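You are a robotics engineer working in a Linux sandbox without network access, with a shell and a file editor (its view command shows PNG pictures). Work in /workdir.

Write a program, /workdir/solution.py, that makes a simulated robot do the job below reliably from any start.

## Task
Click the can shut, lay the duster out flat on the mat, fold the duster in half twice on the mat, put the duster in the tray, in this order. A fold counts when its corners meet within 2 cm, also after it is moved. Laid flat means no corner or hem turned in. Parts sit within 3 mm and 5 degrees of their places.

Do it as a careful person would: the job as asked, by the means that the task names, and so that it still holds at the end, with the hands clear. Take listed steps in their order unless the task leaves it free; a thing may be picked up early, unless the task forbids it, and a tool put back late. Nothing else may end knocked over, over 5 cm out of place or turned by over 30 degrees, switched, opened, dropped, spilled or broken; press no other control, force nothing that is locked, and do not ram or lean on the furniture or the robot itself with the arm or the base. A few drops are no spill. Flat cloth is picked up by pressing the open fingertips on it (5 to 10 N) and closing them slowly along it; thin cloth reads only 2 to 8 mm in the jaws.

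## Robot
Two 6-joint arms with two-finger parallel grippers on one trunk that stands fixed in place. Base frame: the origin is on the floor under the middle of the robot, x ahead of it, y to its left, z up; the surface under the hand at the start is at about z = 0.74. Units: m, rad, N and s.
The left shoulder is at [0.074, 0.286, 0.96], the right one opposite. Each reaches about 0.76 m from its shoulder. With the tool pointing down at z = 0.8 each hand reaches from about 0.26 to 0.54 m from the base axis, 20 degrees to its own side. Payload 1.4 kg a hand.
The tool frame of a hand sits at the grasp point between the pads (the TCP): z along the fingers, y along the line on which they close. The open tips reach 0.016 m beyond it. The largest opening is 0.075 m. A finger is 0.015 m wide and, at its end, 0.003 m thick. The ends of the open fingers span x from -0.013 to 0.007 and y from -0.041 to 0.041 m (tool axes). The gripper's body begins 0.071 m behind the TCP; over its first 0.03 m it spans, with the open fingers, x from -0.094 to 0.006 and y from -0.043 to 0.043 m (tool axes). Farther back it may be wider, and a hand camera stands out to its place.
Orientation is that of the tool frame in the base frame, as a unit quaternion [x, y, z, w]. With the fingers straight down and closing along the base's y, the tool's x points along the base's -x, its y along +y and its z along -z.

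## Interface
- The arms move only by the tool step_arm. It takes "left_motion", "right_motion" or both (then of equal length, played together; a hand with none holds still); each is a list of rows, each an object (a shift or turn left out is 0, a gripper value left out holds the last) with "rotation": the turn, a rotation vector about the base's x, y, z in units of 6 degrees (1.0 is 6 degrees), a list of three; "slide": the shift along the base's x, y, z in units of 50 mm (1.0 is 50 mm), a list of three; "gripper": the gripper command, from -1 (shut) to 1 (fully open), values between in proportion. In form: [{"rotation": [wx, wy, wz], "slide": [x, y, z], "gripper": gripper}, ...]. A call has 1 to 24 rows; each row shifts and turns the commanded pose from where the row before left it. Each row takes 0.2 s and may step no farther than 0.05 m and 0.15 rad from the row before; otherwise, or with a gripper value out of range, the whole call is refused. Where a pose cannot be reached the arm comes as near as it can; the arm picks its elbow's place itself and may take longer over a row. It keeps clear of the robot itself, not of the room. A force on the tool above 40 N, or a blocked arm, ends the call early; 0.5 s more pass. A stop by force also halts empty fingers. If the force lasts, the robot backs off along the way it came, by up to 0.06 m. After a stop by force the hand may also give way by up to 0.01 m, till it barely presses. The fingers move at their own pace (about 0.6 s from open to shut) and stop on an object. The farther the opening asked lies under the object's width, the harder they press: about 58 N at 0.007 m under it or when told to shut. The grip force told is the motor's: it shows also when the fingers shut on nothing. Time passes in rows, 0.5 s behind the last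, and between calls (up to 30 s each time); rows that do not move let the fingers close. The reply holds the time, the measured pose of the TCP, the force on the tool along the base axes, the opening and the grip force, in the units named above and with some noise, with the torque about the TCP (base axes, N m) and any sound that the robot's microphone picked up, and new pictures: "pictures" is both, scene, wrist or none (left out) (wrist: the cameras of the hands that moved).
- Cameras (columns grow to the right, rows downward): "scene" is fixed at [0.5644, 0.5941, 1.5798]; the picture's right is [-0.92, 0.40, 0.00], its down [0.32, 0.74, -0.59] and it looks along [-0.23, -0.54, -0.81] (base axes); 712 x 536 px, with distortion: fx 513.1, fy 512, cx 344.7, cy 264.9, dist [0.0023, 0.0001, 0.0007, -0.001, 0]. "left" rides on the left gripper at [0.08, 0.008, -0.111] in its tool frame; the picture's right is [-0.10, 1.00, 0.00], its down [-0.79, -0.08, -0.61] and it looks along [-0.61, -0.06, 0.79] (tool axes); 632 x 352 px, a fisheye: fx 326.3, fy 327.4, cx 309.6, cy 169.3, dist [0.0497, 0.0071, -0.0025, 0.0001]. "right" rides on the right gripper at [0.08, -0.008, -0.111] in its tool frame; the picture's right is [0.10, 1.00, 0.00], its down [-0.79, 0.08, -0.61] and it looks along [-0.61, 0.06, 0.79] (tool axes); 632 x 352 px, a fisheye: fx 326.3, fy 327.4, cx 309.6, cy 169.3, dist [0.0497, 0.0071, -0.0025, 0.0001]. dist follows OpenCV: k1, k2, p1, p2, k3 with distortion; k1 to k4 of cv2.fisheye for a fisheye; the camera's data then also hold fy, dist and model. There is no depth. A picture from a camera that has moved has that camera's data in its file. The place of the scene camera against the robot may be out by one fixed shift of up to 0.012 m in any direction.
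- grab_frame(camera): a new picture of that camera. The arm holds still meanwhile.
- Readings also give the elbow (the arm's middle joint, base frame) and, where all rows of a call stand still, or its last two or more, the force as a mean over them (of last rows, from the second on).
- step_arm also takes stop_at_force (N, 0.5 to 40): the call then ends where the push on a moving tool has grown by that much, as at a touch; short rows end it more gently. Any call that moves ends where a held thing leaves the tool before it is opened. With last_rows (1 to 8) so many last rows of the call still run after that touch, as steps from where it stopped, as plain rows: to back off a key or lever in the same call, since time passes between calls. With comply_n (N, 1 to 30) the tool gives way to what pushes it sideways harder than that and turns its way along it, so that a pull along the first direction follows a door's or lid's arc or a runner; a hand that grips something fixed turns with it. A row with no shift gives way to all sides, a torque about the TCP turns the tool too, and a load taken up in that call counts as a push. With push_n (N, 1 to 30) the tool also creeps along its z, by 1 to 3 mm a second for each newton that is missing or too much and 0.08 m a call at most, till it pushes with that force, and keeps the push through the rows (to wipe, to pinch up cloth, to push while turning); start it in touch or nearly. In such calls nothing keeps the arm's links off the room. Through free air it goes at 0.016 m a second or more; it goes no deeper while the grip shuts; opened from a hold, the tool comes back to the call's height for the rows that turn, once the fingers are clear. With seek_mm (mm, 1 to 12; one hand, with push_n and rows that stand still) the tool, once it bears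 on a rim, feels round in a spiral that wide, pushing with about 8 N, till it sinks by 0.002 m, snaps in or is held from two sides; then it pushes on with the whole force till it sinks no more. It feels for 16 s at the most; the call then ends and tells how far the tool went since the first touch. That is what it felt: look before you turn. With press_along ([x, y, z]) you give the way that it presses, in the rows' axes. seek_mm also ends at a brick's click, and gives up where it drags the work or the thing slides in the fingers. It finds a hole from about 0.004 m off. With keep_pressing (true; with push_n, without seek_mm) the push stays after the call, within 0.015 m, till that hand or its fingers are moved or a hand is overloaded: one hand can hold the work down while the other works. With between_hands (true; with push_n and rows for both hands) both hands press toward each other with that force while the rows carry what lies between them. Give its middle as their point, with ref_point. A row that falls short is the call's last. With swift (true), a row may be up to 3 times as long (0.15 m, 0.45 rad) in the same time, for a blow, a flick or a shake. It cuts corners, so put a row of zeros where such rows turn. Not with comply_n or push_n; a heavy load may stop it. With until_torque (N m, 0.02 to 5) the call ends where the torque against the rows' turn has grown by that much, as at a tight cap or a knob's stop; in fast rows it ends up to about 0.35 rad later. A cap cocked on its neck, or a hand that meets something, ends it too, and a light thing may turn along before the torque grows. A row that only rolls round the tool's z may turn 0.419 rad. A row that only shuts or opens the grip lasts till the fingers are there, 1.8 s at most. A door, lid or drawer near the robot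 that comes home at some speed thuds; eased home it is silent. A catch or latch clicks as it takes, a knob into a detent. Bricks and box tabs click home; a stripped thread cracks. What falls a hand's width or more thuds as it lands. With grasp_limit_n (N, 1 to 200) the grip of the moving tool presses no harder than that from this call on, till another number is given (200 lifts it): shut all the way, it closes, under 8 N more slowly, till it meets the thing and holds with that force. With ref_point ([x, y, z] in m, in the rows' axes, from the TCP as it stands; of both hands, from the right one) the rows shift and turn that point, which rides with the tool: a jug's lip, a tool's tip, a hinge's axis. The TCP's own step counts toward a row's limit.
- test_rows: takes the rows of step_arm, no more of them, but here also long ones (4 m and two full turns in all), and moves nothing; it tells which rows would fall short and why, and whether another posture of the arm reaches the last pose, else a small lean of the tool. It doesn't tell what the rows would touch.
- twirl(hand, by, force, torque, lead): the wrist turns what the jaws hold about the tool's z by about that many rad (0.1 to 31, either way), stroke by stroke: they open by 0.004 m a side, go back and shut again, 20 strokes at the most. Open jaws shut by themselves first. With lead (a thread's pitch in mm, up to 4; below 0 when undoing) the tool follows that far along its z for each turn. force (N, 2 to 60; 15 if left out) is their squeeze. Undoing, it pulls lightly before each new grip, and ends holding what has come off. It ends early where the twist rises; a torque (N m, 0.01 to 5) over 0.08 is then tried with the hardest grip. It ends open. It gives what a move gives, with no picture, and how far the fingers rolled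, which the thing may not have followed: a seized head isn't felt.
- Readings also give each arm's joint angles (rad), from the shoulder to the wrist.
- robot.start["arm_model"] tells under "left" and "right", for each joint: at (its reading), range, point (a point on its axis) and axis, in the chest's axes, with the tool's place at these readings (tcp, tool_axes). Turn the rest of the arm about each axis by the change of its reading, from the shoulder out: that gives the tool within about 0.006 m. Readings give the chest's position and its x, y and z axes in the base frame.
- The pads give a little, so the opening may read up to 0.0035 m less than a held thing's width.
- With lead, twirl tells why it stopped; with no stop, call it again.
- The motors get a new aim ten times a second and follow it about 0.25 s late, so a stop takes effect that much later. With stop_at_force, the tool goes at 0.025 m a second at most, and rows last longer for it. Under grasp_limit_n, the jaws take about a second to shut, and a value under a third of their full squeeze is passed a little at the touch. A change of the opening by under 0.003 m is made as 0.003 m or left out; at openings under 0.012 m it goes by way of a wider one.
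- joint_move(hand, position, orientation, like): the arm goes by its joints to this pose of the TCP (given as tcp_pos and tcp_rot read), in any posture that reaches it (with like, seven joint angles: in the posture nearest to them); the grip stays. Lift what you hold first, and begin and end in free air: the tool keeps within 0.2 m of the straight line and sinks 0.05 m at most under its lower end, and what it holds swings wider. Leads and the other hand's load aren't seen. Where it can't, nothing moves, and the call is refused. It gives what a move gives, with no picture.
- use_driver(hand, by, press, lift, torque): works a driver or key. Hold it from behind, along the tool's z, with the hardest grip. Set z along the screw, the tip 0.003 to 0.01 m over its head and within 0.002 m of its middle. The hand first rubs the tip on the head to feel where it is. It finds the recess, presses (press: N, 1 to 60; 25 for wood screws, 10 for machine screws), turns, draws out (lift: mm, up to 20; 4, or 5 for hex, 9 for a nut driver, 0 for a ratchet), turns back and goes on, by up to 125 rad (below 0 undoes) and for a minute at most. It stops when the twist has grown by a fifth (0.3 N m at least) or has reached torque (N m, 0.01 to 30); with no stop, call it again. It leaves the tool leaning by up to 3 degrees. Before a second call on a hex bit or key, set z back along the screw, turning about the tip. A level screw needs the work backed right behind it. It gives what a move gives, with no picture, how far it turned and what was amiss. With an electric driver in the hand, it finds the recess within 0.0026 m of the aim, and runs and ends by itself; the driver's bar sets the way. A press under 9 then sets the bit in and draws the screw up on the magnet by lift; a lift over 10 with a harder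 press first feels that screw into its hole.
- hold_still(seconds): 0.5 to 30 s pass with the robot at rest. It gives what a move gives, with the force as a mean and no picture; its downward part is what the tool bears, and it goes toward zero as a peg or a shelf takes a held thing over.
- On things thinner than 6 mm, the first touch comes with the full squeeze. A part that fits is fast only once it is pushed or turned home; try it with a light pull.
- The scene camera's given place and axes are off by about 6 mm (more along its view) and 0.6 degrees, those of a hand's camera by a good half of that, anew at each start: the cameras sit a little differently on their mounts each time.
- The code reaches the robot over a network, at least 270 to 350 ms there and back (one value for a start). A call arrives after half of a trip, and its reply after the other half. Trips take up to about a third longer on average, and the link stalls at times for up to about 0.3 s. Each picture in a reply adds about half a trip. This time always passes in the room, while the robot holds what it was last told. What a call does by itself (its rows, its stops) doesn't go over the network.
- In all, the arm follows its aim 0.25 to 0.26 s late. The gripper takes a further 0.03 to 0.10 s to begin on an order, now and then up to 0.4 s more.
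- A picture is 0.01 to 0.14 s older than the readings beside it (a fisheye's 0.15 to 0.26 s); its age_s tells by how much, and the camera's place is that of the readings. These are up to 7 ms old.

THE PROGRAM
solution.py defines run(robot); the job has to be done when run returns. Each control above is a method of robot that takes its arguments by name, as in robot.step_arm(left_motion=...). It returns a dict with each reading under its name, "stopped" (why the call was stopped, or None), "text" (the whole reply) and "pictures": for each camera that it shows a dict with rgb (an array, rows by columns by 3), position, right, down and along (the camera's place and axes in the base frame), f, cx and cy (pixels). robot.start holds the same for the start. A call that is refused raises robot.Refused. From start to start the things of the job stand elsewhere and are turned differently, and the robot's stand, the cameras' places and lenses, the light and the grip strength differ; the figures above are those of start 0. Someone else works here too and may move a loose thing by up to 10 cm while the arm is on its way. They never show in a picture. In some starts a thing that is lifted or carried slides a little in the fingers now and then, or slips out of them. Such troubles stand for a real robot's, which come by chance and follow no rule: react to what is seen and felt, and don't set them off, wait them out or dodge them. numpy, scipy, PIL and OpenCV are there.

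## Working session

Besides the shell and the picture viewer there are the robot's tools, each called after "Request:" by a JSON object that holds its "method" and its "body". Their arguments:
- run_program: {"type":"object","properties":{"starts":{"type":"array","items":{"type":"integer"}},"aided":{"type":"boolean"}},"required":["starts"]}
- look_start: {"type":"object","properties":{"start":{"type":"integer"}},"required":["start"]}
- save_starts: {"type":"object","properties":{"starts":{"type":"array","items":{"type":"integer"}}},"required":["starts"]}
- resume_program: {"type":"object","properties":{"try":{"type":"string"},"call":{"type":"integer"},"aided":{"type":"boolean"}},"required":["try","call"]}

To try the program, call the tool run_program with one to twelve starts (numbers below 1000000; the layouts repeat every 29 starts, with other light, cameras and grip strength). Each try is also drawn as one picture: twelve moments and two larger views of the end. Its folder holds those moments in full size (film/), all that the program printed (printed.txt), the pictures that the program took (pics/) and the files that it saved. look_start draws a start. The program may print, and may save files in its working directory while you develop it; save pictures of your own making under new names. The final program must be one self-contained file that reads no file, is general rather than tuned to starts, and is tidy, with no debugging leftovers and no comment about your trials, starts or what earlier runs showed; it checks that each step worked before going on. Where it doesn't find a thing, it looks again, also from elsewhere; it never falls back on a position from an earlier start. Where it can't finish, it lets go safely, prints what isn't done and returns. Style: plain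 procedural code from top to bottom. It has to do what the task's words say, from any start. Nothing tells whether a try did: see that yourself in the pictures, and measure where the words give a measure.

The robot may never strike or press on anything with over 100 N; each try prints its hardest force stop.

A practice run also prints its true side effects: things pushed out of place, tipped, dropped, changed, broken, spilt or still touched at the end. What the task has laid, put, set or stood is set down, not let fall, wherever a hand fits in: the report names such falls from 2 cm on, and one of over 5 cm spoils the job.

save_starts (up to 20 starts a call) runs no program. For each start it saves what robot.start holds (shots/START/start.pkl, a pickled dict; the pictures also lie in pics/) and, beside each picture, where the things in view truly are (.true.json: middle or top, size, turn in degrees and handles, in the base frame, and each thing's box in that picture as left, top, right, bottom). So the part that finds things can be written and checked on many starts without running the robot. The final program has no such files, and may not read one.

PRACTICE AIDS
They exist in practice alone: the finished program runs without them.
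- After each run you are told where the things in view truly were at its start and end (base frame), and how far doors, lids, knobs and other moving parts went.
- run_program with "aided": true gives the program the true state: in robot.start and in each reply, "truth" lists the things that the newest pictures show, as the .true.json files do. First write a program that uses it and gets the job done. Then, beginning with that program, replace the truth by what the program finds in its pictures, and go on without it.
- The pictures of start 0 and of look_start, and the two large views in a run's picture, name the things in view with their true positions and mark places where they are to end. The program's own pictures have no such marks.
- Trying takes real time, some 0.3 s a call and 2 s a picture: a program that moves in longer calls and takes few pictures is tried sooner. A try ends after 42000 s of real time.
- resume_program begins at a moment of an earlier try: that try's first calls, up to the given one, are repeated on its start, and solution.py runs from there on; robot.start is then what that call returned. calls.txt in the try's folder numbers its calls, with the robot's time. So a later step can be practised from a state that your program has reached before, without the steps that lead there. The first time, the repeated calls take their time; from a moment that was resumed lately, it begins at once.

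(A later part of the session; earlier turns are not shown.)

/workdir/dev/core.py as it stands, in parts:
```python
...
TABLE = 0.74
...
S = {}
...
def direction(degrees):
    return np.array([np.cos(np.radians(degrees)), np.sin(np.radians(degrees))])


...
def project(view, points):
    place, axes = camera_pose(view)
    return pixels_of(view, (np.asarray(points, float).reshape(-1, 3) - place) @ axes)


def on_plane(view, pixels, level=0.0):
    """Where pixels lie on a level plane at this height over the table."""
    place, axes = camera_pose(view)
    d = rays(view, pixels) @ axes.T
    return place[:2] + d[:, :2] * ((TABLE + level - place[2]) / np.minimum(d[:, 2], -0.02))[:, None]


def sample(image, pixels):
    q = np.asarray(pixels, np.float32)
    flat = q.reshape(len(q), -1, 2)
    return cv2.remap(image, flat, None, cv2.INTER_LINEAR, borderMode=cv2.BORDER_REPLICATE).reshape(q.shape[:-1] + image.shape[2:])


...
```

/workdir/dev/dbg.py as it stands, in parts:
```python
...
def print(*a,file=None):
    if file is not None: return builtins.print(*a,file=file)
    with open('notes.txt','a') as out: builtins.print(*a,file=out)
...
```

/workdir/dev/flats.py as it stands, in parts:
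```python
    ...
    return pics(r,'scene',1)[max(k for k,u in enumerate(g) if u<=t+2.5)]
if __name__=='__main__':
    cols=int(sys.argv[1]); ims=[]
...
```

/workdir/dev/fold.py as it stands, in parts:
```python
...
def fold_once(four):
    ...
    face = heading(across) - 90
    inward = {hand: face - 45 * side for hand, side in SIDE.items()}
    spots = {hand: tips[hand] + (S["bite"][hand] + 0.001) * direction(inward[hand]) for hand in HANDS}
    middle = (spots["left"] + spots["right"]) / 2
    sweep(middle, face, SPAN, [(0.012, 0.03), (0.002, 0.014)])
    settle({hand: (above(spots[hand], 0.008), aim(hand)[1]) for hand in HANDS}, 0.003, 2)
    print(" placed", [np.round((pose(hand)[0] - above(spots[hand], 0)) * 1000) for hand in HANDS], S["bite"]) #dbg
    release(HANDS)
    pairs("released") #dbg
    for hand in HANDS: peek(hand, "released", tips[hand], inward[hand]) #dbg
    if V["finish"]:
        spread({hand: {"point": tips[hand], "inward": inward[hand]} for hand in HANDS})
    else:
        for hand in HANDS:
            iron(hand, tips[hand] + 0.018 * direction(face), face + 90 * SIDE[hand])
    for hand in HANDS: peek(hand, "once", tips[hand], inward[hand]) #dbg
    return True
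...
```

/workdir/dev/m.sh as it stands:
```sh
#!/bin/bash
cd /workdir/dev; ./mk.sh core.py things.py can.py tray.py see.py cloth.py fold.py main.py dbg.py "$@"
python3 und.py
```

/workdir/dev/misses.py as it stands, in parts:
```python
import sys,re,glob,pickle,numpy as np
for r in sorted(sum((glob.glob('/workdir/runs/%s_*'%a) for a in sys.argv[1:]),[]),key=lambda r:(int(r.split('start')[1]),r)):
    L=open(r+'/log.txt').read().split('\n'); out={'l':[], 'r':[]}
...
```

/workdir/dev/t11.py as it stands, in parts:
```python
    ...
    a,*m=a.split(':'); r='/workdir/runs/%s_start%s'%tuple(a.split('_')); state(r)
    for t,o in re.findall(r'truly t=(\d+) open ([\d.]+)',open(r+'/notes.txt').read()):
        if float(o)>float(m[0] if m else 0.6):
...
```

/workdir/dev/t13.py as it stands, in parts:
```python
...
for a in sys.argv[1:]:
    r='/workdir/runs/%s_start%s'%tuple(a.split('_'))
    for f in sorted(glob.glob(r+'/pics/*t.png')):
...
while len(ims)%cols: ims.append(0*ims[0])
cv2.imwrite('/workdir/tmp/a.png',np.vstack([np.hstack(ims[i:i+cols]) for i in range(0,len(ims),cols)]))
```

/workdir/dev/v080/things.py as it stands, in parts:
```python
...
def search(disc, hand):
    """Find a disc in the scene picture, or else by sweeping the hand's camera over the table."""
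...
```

Request:
{"method": "run_program", "body": {"starts": [2,3,4,6,7,8,10,12,13,15,19,21], "aided": true}}

```text
start 2: the program ran to its end; ended at 467 s after 201 calls; force stops 0; side effects: none; picture: runs/083_start2/film.png
truly, at the start (base frame, m): wax can middle [0.376, -0.19, 0.759], turned -23.0 degrees; wax can lid middle [0.358, -0.295, 0.746], turned -132.0 degrees; duster middle [0.562, -0.27, 0.761], its own corners [[0.489, -0.238, 0.741], [0.491, -0.329, 0.752], [0.577, -0.222, 0.746], [0.613, -0.17, 0.754]], 20% lying open; mat top [0.46, 0.055, 0.74], turned -90.0 degrees; tray top [0.484, 0.249, 0.744], turned -122.0 degrees; crayon middle [0.371, -0.411, 0.748], turned -20.0 degrees; tray middle [0.484, 0.249, 0.755], turned -122.0 degrees
truly, at the end (base frame, m): wax can middle [0.375, -0.192, 0.759], turned -24.0 degrees; wax can lid middle [0.375, -0.192, 0.777], turned -116.0 degrees; duster middle [0.398, 0.059, 0.744], its own corners [[0.326, -0.068, 0.747], [0.319, -0.069, 0.743], [0.32, 0.193, 0.746], [0.319, 0.183, 0.743]], 48% lying open; mat top [0.46, 0.055, 0.74], turned -90.0 degrees; tray top [0.493, 0.372, 0.744], turned -90.0 degrees; crayon middle [0.371, -0.411, 0.748], turned -20.0 degrees; tray middle [0.493, 0.372, 0.755], turned -90.0 degrees; blue shorts middle [0.475, -0.675, 0.766], its own corners (two of the hem, then the upper outer ends) [[0.503, -0.598, 0.741], [0.511, -0.775, 0.741], [0.47, -0.664, 0.761], [0.5, -0.655, 0.768]], the middle of its top edge [0.515, -0.604, 0.765], 21% lying open

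start 3: the program ran to its end; ended at 816 s after 369 calls; force stops 0; side effects: none; picture: runs/083_start3/film.png
truly, at the start (base frame, m): wax can middle [0.362, -0.187, 0.759], turned 17.0 degrees; wax can lid middle [0.356, -0.28, 0.746], turned -136.0 degrees; duster middle [0.559, -0.236, 0.758], its own corners [[0.5, -0.213, 0.741], [0.478, -0.297, 0.766], [0.6, -0.203, 0.744], [0.575, -0.129, 0.743]], 25% lying open; mat top [0.46, 0.005, 0.74], turned -90.0 degrees; tray top [0.404, 0.27, 0.744], turned -84.0 degrees; crayon middle [0.371, -0.461, 0.748], turned -20.0 degrees; tray middle [0.404, 0.27, 0.755], turned -84.0 degrees
truly, at the end (base frame, m): wax can middle [0.366, -0.215, 0.759], turned 17.0 degrees; wax can lid middle [0.366, -0.215, 0.777], turned -120.0 degrees; duster middle [0.429, 0.001, 0.743], its own corners [[0.564, -0.151, 0.746], [0.572, 0.138, 0.741], [0.288, 0.146, 0.741], [0.282, -0.127, 0.741]], 91% lying open; mat top [0.46, 0.005, 0.74], turned -90.0 degrees; tray top [0.409, 0.32, 0.744], turned -90.0 degrees; crayon middle [0.371, -0.461, 0.748], turned -20.0 degrees; tray middle [0.409, 0.32, 0.755], turned -90.0 degrees

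start 4: the program ran to its end; ended at 363 s after 161 calls; force stops 0; side effects: none; picture: runs/083_start4/film.png
truly, at the start (base frame, m): wax can middle [0.335, -0.138, 0.759], turned -87.0 degrees; wax can lid middle [0.342, -0.252, 0.746], turned -8.0 degrees; duster middle [0.542, -0.19, 0.76], its own corners [[0.501, -0.168, 0.741], [0.453, -0.24, 0.752], [0.593, -0.145, 0.752], [0.567, -0.084, 0.741]], 21% lying open; mat top [0.46, 0.105, 0.74], turned -90.0 degrees; tray top [0.498, 0.383, 0.744], turned -80.0 degrees; crayon middle [0.371, -0.361, 0.748], turned -20.0 degrees; blue shorts middle [0.475, -0.625, 0.766], its own corners (two of the hem, then the upper outer ends) [[0.503, -0.548, 0.741], [0.511, -0.725, 0.741], [0.47, -0.614, 0.761], [0.5, -0.605, 0.768]], the middle of its top edge [0.515, -0.554, 0.765], 21% lying open; tray middle [0.498, 0.383, 0.755], turned -80.0 degrees
truly, at the end (base frame, m): wax can middle [0.335, -0.139, 0.759], turned -88.0 degrees; wax can lid middle [0.335, -0.139, 0.777], turned 16.0 degrees; duster middle [0.391, 0.103, 0.745], its own corners [[0.334, 0.245, 0.745], [0.334, -0.035, 0.743], [0.311, -0.041, 0.741], [0.332, 0.254, 0.743]], 49% lying open; mat top [0.46, 0.105, 0.74], turned -90.0 degrees; tray top [0.498, 0.425, 0.744], turned -90.0 degrees; crayon middle [0.371, -0.361, 0.748], turned -20.0 degrees; tray middle [0.498, 0.425, 0.755], turned -90.0 degrees; blue shorts middle [0.475, -0.625, 0.766], its own corners (two of the hem, then the upper outer ends) [[0.503, -0.548, 0.741], [0.511, -0.725, 0.741], [0.47, -0.614, 0.761], [0.5, -0.605, 0.768]], the middle of its top edge [0.515, -0.554, 0.765], 21% lying open

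start 6: the program ran to its end; ended at 552 s after 254 calls; force stops 0; side effects: none; picture: runs/083_start6/film.png
truly, at the start (base frame, m): wax can middle [0.288, -0.099, 0.759], turned 99.0 degrees; wax can lid middle [0.339, -0.221, 0.746], turned 3.0 degrees; duster middle [0.506, -0.135, 0.758], its own corners [[0.462, -0.106, 0.741], [0.407, -0.159, 0.755], [0.55, -0.11, 0.746], [0.535, -0.039, 0.743]], 23% lying open; mat top [0.41, 0.155, 0.74], turned -90.0 degrees; tray top [0.474, 0.404, 0.744], turned -83.0 degrees; crayon middle [0.321, -0.311, 0.748], turned -20.0 degrees; tray middle [0.474, 0.404, 0.755], turned -83.0 degrees
truly, at the end (base frame, m): wax can middle [0.287, -0.099, 0.759], turned 99.0 degrees; wax can lid middle [0.287, -0.099, 0.777], turned 108.0 degrees; duster middle [0.486, 0.38, 0.751], its own corners [[0.407, 0.426, 0.748], [0.407, 0.444, 0.747], [0.407, 0.44, 0.751], [0.416, 0.449, 0.745]], 25% lying open; mat top [0.41, 0.155, 0.74], turned -90.0 degrees; tray top [0.48, 0.405, 0.744], turned -83.0 degrees; crayon middle [0.321, -0.311, 0.748], turned -20.0 degrees; blue shorts middle [0.425, -0.575, 0.766], its own corners (two of the hem, then the upper outer ends) [[0.453, -0.498, 0.741], [0.461, -0.675, 0.741], [0.42, -0.564, 0.761], [0.45, -0.555, 0.768]], the middle of its top edge [0.465, -0.504, 0.765], 21% lying open; tray middle [0.48, 0.405, 0.755], turned -83.0 degrees

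start 7: the program ran to its end; ended at 706 s after 320 calls; force stops 0; side effects: none; picture: runs/083_start7/film.png
truly, at the start (base frame, m): wax can middle [0.273, -0.023, 0.759], turned -54.0 degrees; wax can lid middle [0.28, -0.162, 0.746], turned -143.0 degrees; duster middle [0.476, 0.008, 0.759], its own corners [[0.417, 0.015, 0.741], [0.408, -0.077, 0.75], [0.525, 0.047, 0.741], [0.432, 0.1, 0.742]], 26% lying open; mat top [0.36, 0.205, 0.74], turned -90.0 degrees; tray top [0.446, 0.475, 0.744], turned -106.0 degrees; crayon middle [0.271, -0.261, 0.748], turned -20.0 degrees; tray middle [0.446, 0.475, 0.755], turned -106.0 degrees
truly, at the end (base frame, m): wax can middle [0.273, -0.024, 0.759], turned -55.0 degrees; wax can lid middle [0.273, -0.024, 0.777], turned -121.0 degrees; duster middle [0.447, 0.506, 0.751], its own corners [[0.377, 0.569, 0.746], [0.37, 0.562, 0.746], [0.408, 0.592, 0.745], [0.38, 0.566, 0.745]], 26% lying open; mat top [0.36, 0.205, 0.74], turned -90.0 degrees; tray top [0.456, 0.523, 0.744], turned -91.0 degrees; crayon middle [0.271, -0.261, 0.748], turned -20.0 degrees; blue shorts middle [0.375, -0.525, 0.766], its own corners (two of the hem, then the upper outer ends) [[0.403, -0.448, 0.741], [0.411, -0.625, 0.741], [0.37, -0.514, 0.761], [0.4, -0.505, 0.768]], the middle of its top edge [0.415, -0.454, 0.765], 21% lying open; tray middle [0.456, 0.523, 0.755], turned -91.0 degrees

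start 8: the program ran to its end; ended at 554 s after 256 calls; force stops 0; side effects: none; picture: runs/083_start8/film.png
truly, at the start (base frame, m): wax can middle [0.249, -0.092, 0.759], turned 94.0 degrees; wax can lid middle [0.342, -0.175, 0.746], turned -155.0 degrees; duster middle [0.476, -0.07, 0.758], its own corners [[0.427, -0.064, 0.741], [0.396, -0.138, 0.756], [0.512, -0.035, 0.741], [0.474, 0.038, 0.743]], 24% lying open; mat top [0.41, 0.155, 0.74], turned -90.0 degrees; tray top [0.421, 0.405, 0.744], turned -70.0 degrees; crayon middle [0.321, -0.311, 0.748], turned -20.0 degrees; tray middle [0.421, 0.405, 0.755], turned -70.0 degrees
truly, at the end (base frame, m): wax can middle [0.248, -0.094, 0.759], turned 94.0 degrees; wax can lid middle [0.248, -0.094, 0.777], turned -141.0 degrees; duster middle [0.424, 0.39, 0.749], its own corners [[0.331, 0.437, 0.746], [0.337, 0.426, 0.755], [0.335, 0.401, 0.759], [0.332, 0.441, 0.745]], 28% lying open; mat top [0.41, 0.155, 0.74], turned -90.0 degrees; tray top [0.416, 0.408, 0.744], turned -70.0 degrees; crayon middle [0.321, -0.311, 0.748], turned -20.0 degrees; tray middle [0.416, 0.408, 0.755], turned -70.0 degrees; blue shorts middle [0.425, -0.575, 0.766], its own corners (two of the hem, then the upper outer ends) [[0.453, -0.498, 0.741], [0.461, -0.675, 0.741], [0.42, -0.564, 0.761], [0.45, -0.555, 0.768]], the middle of its top edge [0.465, -0.504, 0.765], 21% lying open

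start 10: the program ran to its end; ended at 622 s after 297 calls; force stops 1, the hardest at 40 N; side effects: none; picture: runs/083_start10/film.png
truly, at the start (base frame, m): wax can middle [0.336, -0.135, 0.759], turned 102.0 degrees; wax can lid middle [0.3, -0.307, 0.746], turned -125.0 degrees; duster middle [0.487, -0.166, 0.758], its own corners [[0.424, -0.162, 0.741], [0.414, -0.243, 0.75], [0.514, -0.113, 0.742], [0.447, -0.08, 0.741]], 25% lying open; mat top [0.41, 0.055, 0.74], turned -90.0 degrees; tray top [0.367, 0.28, 0.744], turned -93.0 degrees; crayon middle [0.322, -0.411, 0.748], turned -20.0 degrees; tray middle [0.367, 0.28, 0.755], turned -93.0 degrees
truly, at the end (base frame, m): wax can middle [0.337, -0.164, 0.759], turned 103.0 degrees; wax can lid middle [0.337, -0.164, 0.777], turned -82.0 degrees; duster middle [0.367, 0.255, 0.749], its own corners [[0.31, 0.329, 0.749], [0.308, 0.33, 0.75], [0.3, 0.326, 0.756], [0.302, 0.331, 0.745]], 27% lying open; mat top [0.41, 0.055, 0.74], turned -90.0 degrees; tray top [0.368, 0.279, 0.744], turned -92.0 degrees; crayon middle [0.322, -0.411, 0.748], turned -20.0 degrees; tray middle [0.368, 0.279, 0.755], turned -92.0 degrees; blue shorts middle [0.425, -0.675, 0.766], its own corners (two of the hem, then the upper outer ends) [[0.453, -0.598, 0.741], [0.461, -0.775, 0.741], [0.421, -0.664, 0.761], [0.45, -0.654, 0.768]], the middle of its top edge [0.466, -0.603, 0.765], 21% lying open

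start 12: the program ran to its end; ended at 672 s after 315 calls; force stops 0; side effects: none; picture: runs/083_start12/film.png
truly, at the start (base frame, m): wax can middle [0.394, -0.357, 0.759], turned -124.0 degrees; wax can lid middle [0.324, -0.249, 0.746], turned -170.0 degrees; duster middle [0.512, -0.221, 0.758], its own corners [[0.452, -0.207, 0.741], [0.44, -0.294, 0.755], [0.557, -0.185, 0.743], [0.491, -0.111, 0.744]], 25% lying open; mat top [0.46, 0.005, 0.74], turned -90.0 degrees; tray top [0.453, 0.266, 0.744], turned -116.0 degrees; crayon middle [0.371, -0.461, 0.748], turned -20.0 degrees; tray middle [0.453, 0.266, 0.755], turned -116.0 degrees
truly, at the end (base frame, m): wax can middle [0.394, -0.357, 0.759], turned -125.0 degrees; wax can lid middle [0.394, -0.357, 0.777], turned 170.0 degrees; duster middle [0.464, 0.275, 0.755], its own corners [[0.388, 0.371, 0.749], [0.397, 0.186, 0.741], [0.401, 0.342, 0.746], [0.402, 0.37, 0.746]], 31% lying open; mat top [0.46, 0.005, 0.74], turned -90.0 degrees; tray top [0.457, 0.324, 0.744], turned -91.0 degrees; crayon middle [0.371, -0.461, 0.748], turned -20.0 degrees; tray middle [0.457, 0.324, 0.755], turned -91.0 degrees

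start 13: the program ran to its end; ended at 871 s after 353 calls; force stops 0; side effects: none; picture: runs/083_start13/film.png
truly, at the start (base frame, m): wax can middle [0.354, -0.148, 0.759], turned -106.0 degrees; wax can lid middle [0.325, -0.293, 0.746], turned -52.0 degrees; duster middle [0.471, -0.238, 0.759], its own corners [[0.422, -0.215, 0.741], [0.381, -0.291, 0.749], [0.518, -0.222, 0.741], [0.518, -0.137, 0.743]], 24% lying open; mat top [0.41, 0.055, 0.74], turned -90.0 degrees; tray top [0.463, 0.308, 0.744], turned -73.0 degrees; crayon middle [0.321, -0.411, 0.748], turned -20.0 degrees; tray middle [0.463, 0.308, 0.755], turned -73.0 degrees
truly, at the end (base frame, m): wax can middle [0.337, -0.165, 0.759], turned -114.0 degrees; wax can lid middle [0.337, -0.165, 0.777], turned -80.0 degrees; duster middle [0.407, 0.06, 0.742], its own corners [[0.548, -0.079, 0.759], [0.55, 0.208, 0.741], [0.26, 0.204, 0.753], [0.259, -0.083, 0.741]], 96% lying open; mat top [0.41, 0.055, 0.74], turned -90.0 degrees; tray top [0.464, 0.372, 0.744], turned -91.0 degrees; crayon middle [0.321, -0.411, 0.748], turned -20.0 degrees; tray middle [0.464, 0.372, 0.755], turned -91.0 degrees; blue shorts middle [0.425, -0.675, 0.766], its own corners (two of the hem, then the upper outer ends) [[0.453, -0.598, 0.741], [0.461, -0.775, 0.741], [0.42, -0.664, 0.761], [0.45, -0.655, 0.768]], the middle of its top edge [0.465, -0.604, 0.765], 21% lying open

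start 15: the program ran to its end; ended at 951 s after 430 calls; force stops 0; side effects: none; picture: runs/083_start15/film.png
truly, at the start (base frame, m): wax can middle [0.212, -0.103, 0.759], turned 34.0 degrees; wax can lid middle [0.344, -0.216, 0.746], turned -109.0 degrees; duster middle [0.517, -0.18, 0.759], its own corners [[0.463, -0.181, 0.741], [0.438, -0.257, 0.751], [0.563, -0.149, 0.741], [0.533, -0.083, 0.746]], 25% lying open; mat top [0.41, 0.105, 0.74], turned -90.0 degrees; tray top [0.363, 0.381, 0.744], turned -71.0 degrees; crayon middle [0.321, -0.361, 0.748], turned -20.0 degrees; tray middle [0.363, 0.381, 0.755], turned -71.0 degrees
truly, at the end (base frame, m): wax can middle [0.212, -0.118, 0.759], turned 34.0 degrees; wax can lid middle [0.212, -0.118, 0.777], turned -82.0 degrees; duster middle [0.381, 0.118, 0.744], its own corners [[0.541, 0.237, 0.757], [0.264, 0.248, 0.741], [0.233, -0.013, 0.75], [0.445, 0.015, 0.745]], 73% lying open; mat top [0.41, 0.105, 0.74], turned -90.0 degrees; tray top [0.366, 0.427, 0.744], turned -90.0 degrees; crayon middle [0.321, -0.361, 0.748], turned -20.0 degrees; tray middle [0.366, 0.427, 0.755], turned -90.0 degrees; blue shorts middle [0.425, -0.625, 0.766], its own corners (two of the hem, then the upper outer ends) [[0.453, -0.548, 0.741], [0.461, -0.725, 0.741], [0.42, -0.614, 0.761], [0.45, -0.605, 0.768]], the middle of its top edge [0.465, -0.554, 0.765], 21% lying open

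start 19: the program ran to its end; ended at 644 s after 296 calls; force stops 0; side effects: none; picture: runs/083_start19/film.png
truly, at the start (base frame, m): wax can middle [0.321, -0.241, 0.759], turned -106.0 degrees; wax can lid middle [0.329, -0.331, 0.746], turned -148.0 degrees; duster middle [0.474, -0.296, 0.761], its own corners [[0.412, -0.23, 0.741], [0.376, -0.315, 0.75], [0.533, -0.272, 0.742], [0.533, -0.213, 0.755]], 24% lying open; mat top [0.41, 0.005, 0.74], turned -90.0 degrees; tray top [0.494, 0.267, 0.744], turned -84.0 degrees; crayon middle [0.321, -0.461, 0.748], turned -20.0 degrees; tray middle [0.494, 0.267, 0.755], turned -84.0 degrees
truly, at the end (base frame, m): wax can middle [0.321, -0.241, 0.759], turned -106.0 degrees; wax can lid middle [0.321, -0.241, 0.777], turned -143.0 degrees; duster middle [0.484, 0.263, 0.754], its own corners [[0.402, 0.296, 0.75], [0.4, 0.316, 0.748], [0.399, 0.302, 0.755], [0.408, 0.294, 0.745]], 24% lying open; mat top [0.41, 0.005, 0.74], turned -90.0 degrees; tray top [0.492, 0.261, 0.744], turned -84.0 degrees; crayon middle [0.321, -0.461, 0.748], turned -20.0 degrees; tray middle [0.492, 0.261, 0.755], turned -84.0 degrees; blue shorts middle [0.425, -0.725, 0.766], its own corners (two of the hem, then the upper outer ends) [[0.453, -0.648, 0.741], [0.461, -0.825, 0.741], [0.42, -0.714, 0.761], [0.45, -0.705, 0.768]], the middle of its top edge [0.465, -0.654, 0.765], 21% lying open

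start 21: the program ran to its end; ended at 534 s after 248 calls; force stops 0; side effects: none; picture: runs/083_start21/film.png
truly, at the start (base frame, m): wax can middle [0.376, -0.226, 0.759], turned 168.0 degrees; wax can lid middle [0.322, -0.085, 0.746], turned -122.0 degrees; duster middle [0.544, -0.151, 0.762], its own corners [[0.505, -0.119, 0.741], [0.457, -0.181, 0.756], [0.578, -0.111, 0.757], [0.607, -0.052, 0.745]], 21% lying open; mat top [0.41, 0.155, 0.74], turned -90.0 degrees; tray top [0.441, 0.404, 0.744], turned -129.0 degrees; crayon middle [0.321, -0.311, 0.748], turned -20.0 degrees; blue shorts middle [0.425, -0.575, 0.766], its own corners (two of the hem, then the upper outer ends) [[0.453, -0.498, 0.741], [0.461, -0.675, 0.741], [0.42, -0.564, 0.761], [0.45, -0.555, 0.768]], the middle of its top edge [0.465, -0.504, 0.765], 21% lying open; tray middle [0.441, 0.404, 0.755], turned -129.0 degrees
truly, at the end (base frame, m): wax can middle [0.376, -0.225, 0.759], turned 168.0 degrees; wax can lid middle [0.376, -0.225, 0.777], turned -151.0 degrees; duster middle [0.43, 0.388, 0.752], its own corners [[0.434, 0.471, 0.746], [0.42, 0.489, 0.745], [0.419, 0.487, 0.752], [0.426, 0.476, 0.745]], 25% lying open; mat top [0.41, 0.155, 0.74], turned -90.0 degrees; tray top [0.444, 0.406, 0.744], turned -129.0 degrees; crayon middle [0.321, -0.311, 0.748], turned -20.0 degrees; tray middle [0.444, 0.406, 0.755], turned -129.0 degrees; blue shorts middle [0.425, -0.575, 0.766], its own corners (two of the hem, then the upper outer ends) [[0.453, -0.498, 0.741], [0.461, -0.675, 0.741], [0.42, -0.564, 0.761], [0.45, -0.555, 0.768]], the middle of its top edge [0.465, -0.504, 0.765], 21% lying open
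```

```bash
cd /workdir/dev; cat > rel.py <<'EOF'
import sys,glob,re,numpy as np
# rel.py RUN [starts]: corner offsets per stage, compact
for r in ['/workdir/runs/%s_start%s'%(sys.argv[1],s) for s in sys.argv[2:]] or sorted(glob.glob('/workdir/runs/%s_*'%sys.argv[1]),key=lambda r:int(r.split('start')[1])):
    out=[]
    for l in open(r+'/notes.txt'):
        m=re.match(r'#(\d+) (\w+) ([\d.]+) (\[\[.*\]\])',l)
        if m and m.group(2) in ('released','oncer','twicel','down','open','trayl','home','fixedl','fixedr'):
            c=np.array(eval(m.group(4))); f=lambda v:'%d,%d,%d'%tuple(v)
            if m.group(2) in ('released','oncer','fixedr'):
                s=[]
                for p in (c[:2],c[2:]): p=p[np.argsort(p[:,2])]; s.append(f(p[1]-p[0]))
                out.append('#%s %s R %s L %s'%(m.group(1),m.group(2)[:4],*s))
            else:
                c=c[np.argsort(c[:,2])]; out.append('#%s %s %d'%(m.group(1),m.group(2),np.linalg.norm(c[:,None]-c[None],axis=2).max())+(' ('+' '.join(f(v) for v in c[1:]-c[0])+')' if m.group(2) in ('twicel','trayl') else ''))
        elif re.match(r'== flat|strip|square|tray\?| behind| half| scoop|Not|The job',l): out.append(re.sub(r'\[\(.*','',l.strip())[:110])
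    print('---',r.split('start')[1],' | '.join(out))
EOF
python3 rel.py 083
```

```text
--- 2 == flat True t=355 | half x 0.327 aside 5 across 292 turn 1 | #9 rele R 5,14,8 L -6,12,2 | #13 once R 7,1,4 L 1,10,3 | strip? 0.461 [0.26  0.145 0.311 0.139]  | square? 0.462 [0.26  0.145 0.311 0.139]  | Not done: fold the duster in half twice, put the duster in the tray.
--- 3 == flat False t=808 | Not done: lay the duster out flat, fold the duster in half twice, put the duster in the tray.
--- 4 == flat True t=258 | half x 0.317 aside 3 across 295 turn -3 | #6 rele R 24,5,4 L 5,-9,2 | #10 once R 23,7,2 L 2,-9,2 | strip? 0.468 [0.294 0.12  0.302 0.148]  | square? 0.469 [0.294 0.12  0.302 0.148]  | Not done: fold the duster in half twice, put the duster in the tray.
--- 6 == flat True t=264 | half x 0.325 aside 6 across 296 turn -2 | #6 rele R 1,6,4 L 0,-6,12 | #10 once R -2,4,1 L 0,-4,10 | strip? 0.489 [0.294 0.142 0.304 0.143]  | scoop slid 1 -1.3/6/9 -1.8/9/10 -1.6/8/10 -0.7/6/12 -0.1/0/11 o 6.9 | behind 0.00 seen 1.00 | #18 twicel 14 (-1,-2,10 -3,3,13 -2,0,14) | square? 0.256 [0.151 0.153 0.151 0.147]  | scoop slid 2 -1.7/8/14 STOP -1.5/9/11 -2.1/9/14 -0.8/7/17 -0.5/1/16 o 8.4 | behind 0.00 seen 0.00 | #26 down 63 | #27 open 28 | #28 trayl 25 (-10,-2,2 -12,-22,3 -10,-5,5) | tray? 0.245 [0.145 0.158 0.148 0.13 ] [ 0.01  -0.027] | #30 home 24 | The job is done.
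--- 7 == flat True t=452 | half x 0.333 aside -19 across 290 turn 5 | #11 rele R -7,-13,1 L 6,-13,4 | #15 once R 10,5,4 L 4,-13,4 | strip? 0.468 [0.274 0.139 0.307 0.133]  | scoop slid 6 -0.8/5/10 -1.0/6/11 -0.9/6/15 -0.3/5/10 -0.4/3/11 o 4.2 | behind 0.00 seen 1.00 | #23 twicel 19 (0,-13,2 -8,-18,3 -6,-10,3) | square? 0.279 [0.164 0.153 0.162 0.146]  | scoop slid 0 -1.6/8/13 STOP -2.1/11/8 -2.1/8/17 0.0/3/15 1.2/-5/13 o 6.5 | behind 0.00 seen 0.17 | #31 down 24 | #32 open 47 | #33 trayl 47 (27,26,0 -10,-4,1 -3,3,1) | tray? 0.246 [0.12  0.16  0.142 0.148] [-0.005 -0.014] | Not done: fold the duster in half twice, put the duster in the tray.
--- 8 == flat True t=260 | half x 0.326 aside 6 across 288 turn -4 | #6 rele R 8,-4,1 L -3,-9,6 | #10 once R -6,5,0 L -4,-8,4 | strip? 0.469 [0.284 0.141 0.31  0.142]  | scoop slid 0 -1.0/3/9 -0.9/4/9 -0.5/4/11 -0.4/4/10 -1.4/8/13 o 3.5 | behind 0.00 seen 1.00 | #18 twicel 22 (-3,-4,3 6,4,10 0,-14,17) | square? 0.261 [0.164 0.151 0.149 0.144]  | scoop slid 1 -2.5/9/13 -2.9/11/15 STOP -2.9/13/7 -1.8/8/12 0.8/-3/14 o 7.3 | behind 0.00 seen 0.00 | #26 down 56 | #27 open 45 | #28 trayl 41 (-3,-3,1 -1,-15,11 -12,-37,14) | tray? 0.253 [0.157 0.146 0.147 0.139] [ 0.004 -0.022] | #30 home 42 | The job is done.
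--- 10 == flat True t=350 | half x 0.331 aside -1 across 293 turn -3 | #8 rele R 5,7,5 L 1,-9,14 | #12 once R 3,9,0 L 5,-8,8 | strip? 0.485 [0.288 0.146 0.3   0.146]  | scoop slid 2 -1.0/6/9 -1.4/7/11 -1.1/8/10 -1.0/5/7 -0.8/6/10 o 3.6 | behind 0.00 seen 1.00 | #20 twicel 12 (5,-3,4 2,9,5 2,5,7) | square? 0.261 [0.162 0.154 0.151 0.146]  | scoop slid 1 -1.6/7/13 STOP -2.0/10/7 -2.1/9/13 0.7/1/15 1.4/-7/10 o 7.4 | behind 0.00 seen 0.12 | #28 down 23 | #29 open 14 | #30 trayl 12 (8,-1,4 7,0,5 -2,-4,11) | tray? 0.244 [0.144 0.155 0.131 0.143] [-0.    -0.027] | #32 home 12 | The job is done.
--- 12 == flat True t=429 | half x 0.322 aside -2 across 288 turn -2 | #10 rele R 11,9,2 L -2,-8,5 | #14 once R 5,7,2 L 2,-8,2 | strip? 0.478 [0.287 0.146 0.295 0.141]  | scoop slid 1 -1.0/6/5 -1.4/9/4 -1.9/10/8 -1.6/9/10 -2.2/9/10 o 6.5 | behind 0.00 seen 1.00 | #22 twicel 28 (-4,3,0 -2,24,1 -16,23,7) | square? 0.254 [0.153 0.156 0.13  0.16 ]  | scoop slid 3 -1.7/7/12 -1.9/11/14 -2.0/8/17 2.4/-5/13 3.8/-15/13 o 5.2 | behind 0.00 seen 0.00 | #30 down 169 | #31 open 195 | #32 trayl 185 (5,156,5 6,184,5 -8,185,8) | tray? 0.319 [0.181 0.184 0.168 0.129] [ 0.024 -0.052] | Not done: fold the duster in half twice, put the duster in the tray.
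--- 13 == flat False t=858 | Not done: lay the duster out flat, fold the duster in half twice, put the duster in the tray.
--- 15 == flat False t=942 | Not done: lay the duster out flat, fold the duster in half twice, put the duster in the tray.
--- 19 == flat True t=324 | half x 0.331 aside 19 across 295 turn -11 | half x 0.320 aside 6 across 294 turn -6 | #8 rele R 5,5,2 L -5,-6,13 | #12 once R -3,6,2 L -2,-7,12 | strip? 0.478 [0.29  0.136 0.3   0.142]  | strip? 0.479 [0.292 0.136 0.299 0.142]  | scoop slid 5 0.2/-1/10 -1.5/8/9 -2.1/9/9 STOP -2.3/15/4 -2.6/17/7 o 3.2 | behind 0.00 seen 1.00 | #21 twicel 19 (-3,-5,8 0,9,17 -2,-5,18) | square? 0.254 [0.157 0.156 0.14  0.148]  | scoop slid 1 STOP -0.8/5/9 STOP -0.8/5/7 -1.2/6/12 STOP -0.1/6/9 0.5/2/10 o 7.8 | behind 0.00 seen 0.11 | #29 down 35 | #30 open 36 | #31 trayl 22 (-4,22,3 -5,3,5 -7,8,10) | tray? 0.232 [0.125 0.15  0.141 0.155] [-0.002  0.005] | #33 home 23 | The job is done.
--- 21 == flat True t=246 | half x 0.333 aside -12 across 293 turn 1 | #6 rele R 14,7,5 L -2,-8,12 | #10 once R -8,23,11 L 0,-8,11 | strip? 0.473 [0.289 0.126 0.299 0.146]  | scoop slid 2 -0.4/0/10 -0.9/5/9 -0.6/5/10 -0.4/4/11 -1.4/8/11 o 3.6 | behind 0.00 seen 1.00 | #18 twicel 19 (3,0,5 -16,-3,8 -4,-4,17) | square? 0.258 [0.144 0.155 0.144 0.163]  | scoop slid 2 -1.8/8/10 -1.6/8/13 -2.7/9/19 STOP 4.8/-15/10 4.0/-13/10 o 4.4 | behind 0.00 seen 0.00 | #26 down 45 | #27 open 24 | #28 trayl 23 (-13,7,0 9,0,1 -12,4,8) | tray? 0.247 [0.149 0.153 0.132 0.14 ] [ 0.009 -0.022] | #30 home 22 | The job is done.
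```

```bash
cd /workdir/dev; cat > pk.py <<'EOF'
import sys,glob,pickle,re,os
exec(open('core.py').read()); exec(open('things.py').read()); exec(open('see.py').read())
def load(f):
    v,s,c,tip,inward=pickle.load(open(f,'rb')); S.update(s)
    x=cv2.GaussianBlur(v["rgb"].astype(np.float32),(0,0),0.8)+4; w=S["white"].get(v['name'],np.ones(3,np.float32)); v['log']=np.log(x*(w.mean()/w)).astype(np.float32)
    return v,c,tip,inward
def files(run,pat,starts=()):
    return [f for r in (['/workdir/runs/%s_start%s'%(run,s) for s in starts] or sorted(glob.glob('/workdir/runs/%s_*'%run),key=lambda r:int(r.split('start')[1]))) for f in sorted(glob.glob(r+'/p*.pkl')) if re.search(pat,os.path.basename(f))]
def draw(f,W,half=0.045,marks=()):
    v,c,tip,inward=load(f); near=c[np.linalg.norm(c[:,:2]-tip,axis=1)<0.08]; m=(near[:,:2].mean(0) if len(near) else tip)+0.02*direction(inward)
    g=np.linspace(half,-half,W); X,Y=np.meshgrid(m[0]+g,m[1]+g,indexing='ij'); lev=0.007 if 'tray' in f else 0.003
    im=sample(v['rgb'],project(v,np.c_[X.ravel(),Y.ravel(),np.full(X.size,TABLE+lev)]).reshape(W,W,2))[:,:,::-1].copy()
    P=lambda p:(int((m[1]+half-p[1])/2/half*W),int((m[0]+half-p[0])/2/half*W))
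    for p in near: cv2.circle(im,P(on_plane(v,project(v,p),lev)[0]),1,(0,0,255),-1)
    for p in marks: cv2.circle(im,P(p),4,(255,0,0),1)
    t=f.split('start')[1][:-4].replace('/p0',':'); cv2.putText(im,t,(2,11),0,.4,(0,0,0),3); cv2.putText(im,t,(2,11),0,.4,(255,255,255),1); return im
def tile(ims,cols):
    while len(ims)%cols: ims.append(0*ims[0])
    cv2.imwrite('/workdir/tmp/a.png',np.vstack([np.hstack(ims[i:i+cols]) for i in range(0,len(ims),cols)]))
if __name__=='__main__':
    cols=int(sys.argv[1]); tile([draw(f,1260//cols) for f in files(sys.argv[2],sys.argv[3],sys.argv[4:])],cols)
EOF
python3 pk.py 8 083 'released|once'
```

```text
(no output)
```

View /workdir/tmp/a.png

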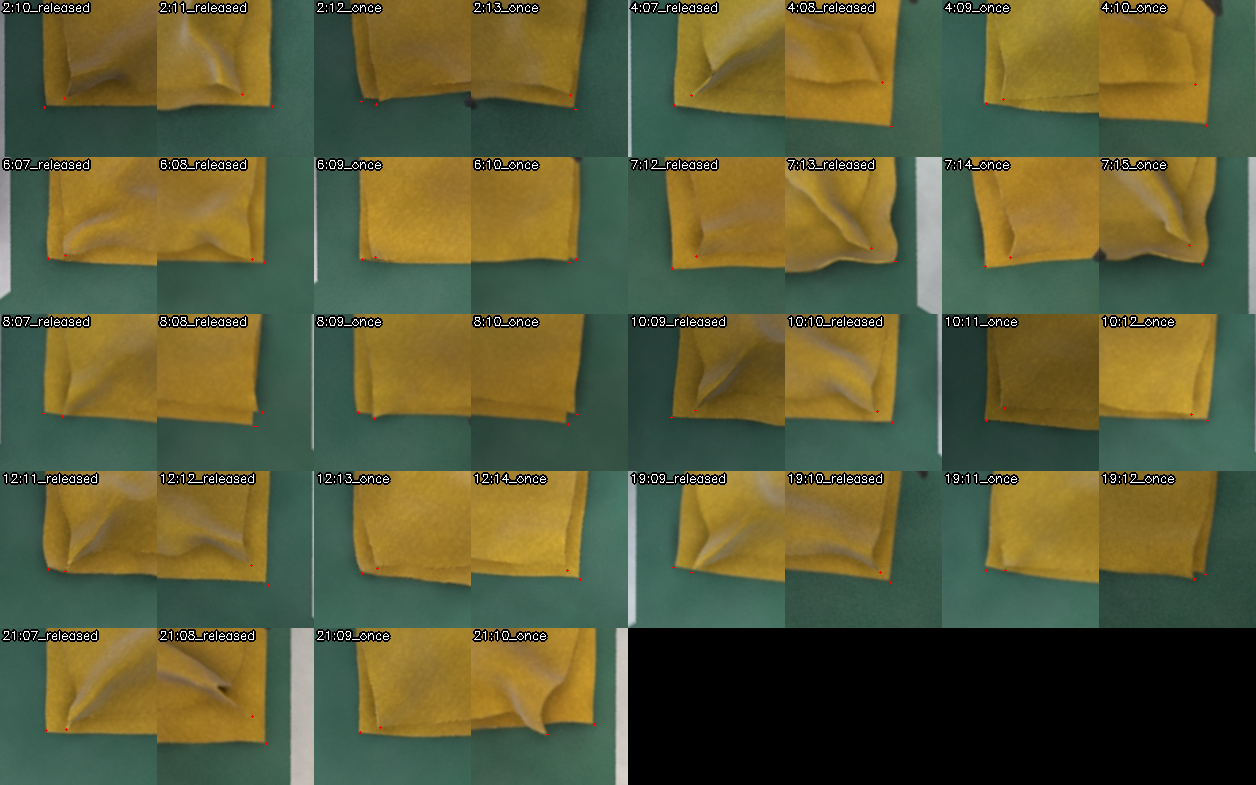

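```bash
cd /workdir/dev; cat > st.py <<'EOF'
import sys; a=sys.argv; sys.argv=a[:1]
exec(open('pk.py').read().split("if __name__")[0])
ims=[]; W=210
for s in a[2:]:
    r='/workdir/runs/%s_start%s'%(a[1],s); tw=files(a[1],'twice',[s]); n=int(os.path.basename(tw[-1])[1:4]) if tw else 0; row=[draw(tw[-1],W)] if tw else []
    for f in sorted(glob.glob(r+'/w*.jpg')):
        if int(os.path.basename(f)[1:4])>n:
            im=cv2.resize(cv2.imread(f)[142:352,215:425],(W,W)); cv2.putText(im,os.path.basename(f)[5:-4],(2,11),0,.4,(255,255,255),1); row.append(im)
    row+=[draw(f,W) for f in files(a[1],'tray',[s])]
    ims+=row+[0*row[0]]*(-len(row)%6)
tile(ims,6)
EOF
python3 st.py 083 6 7 8 10 12 21
```

```text
(no output)
```

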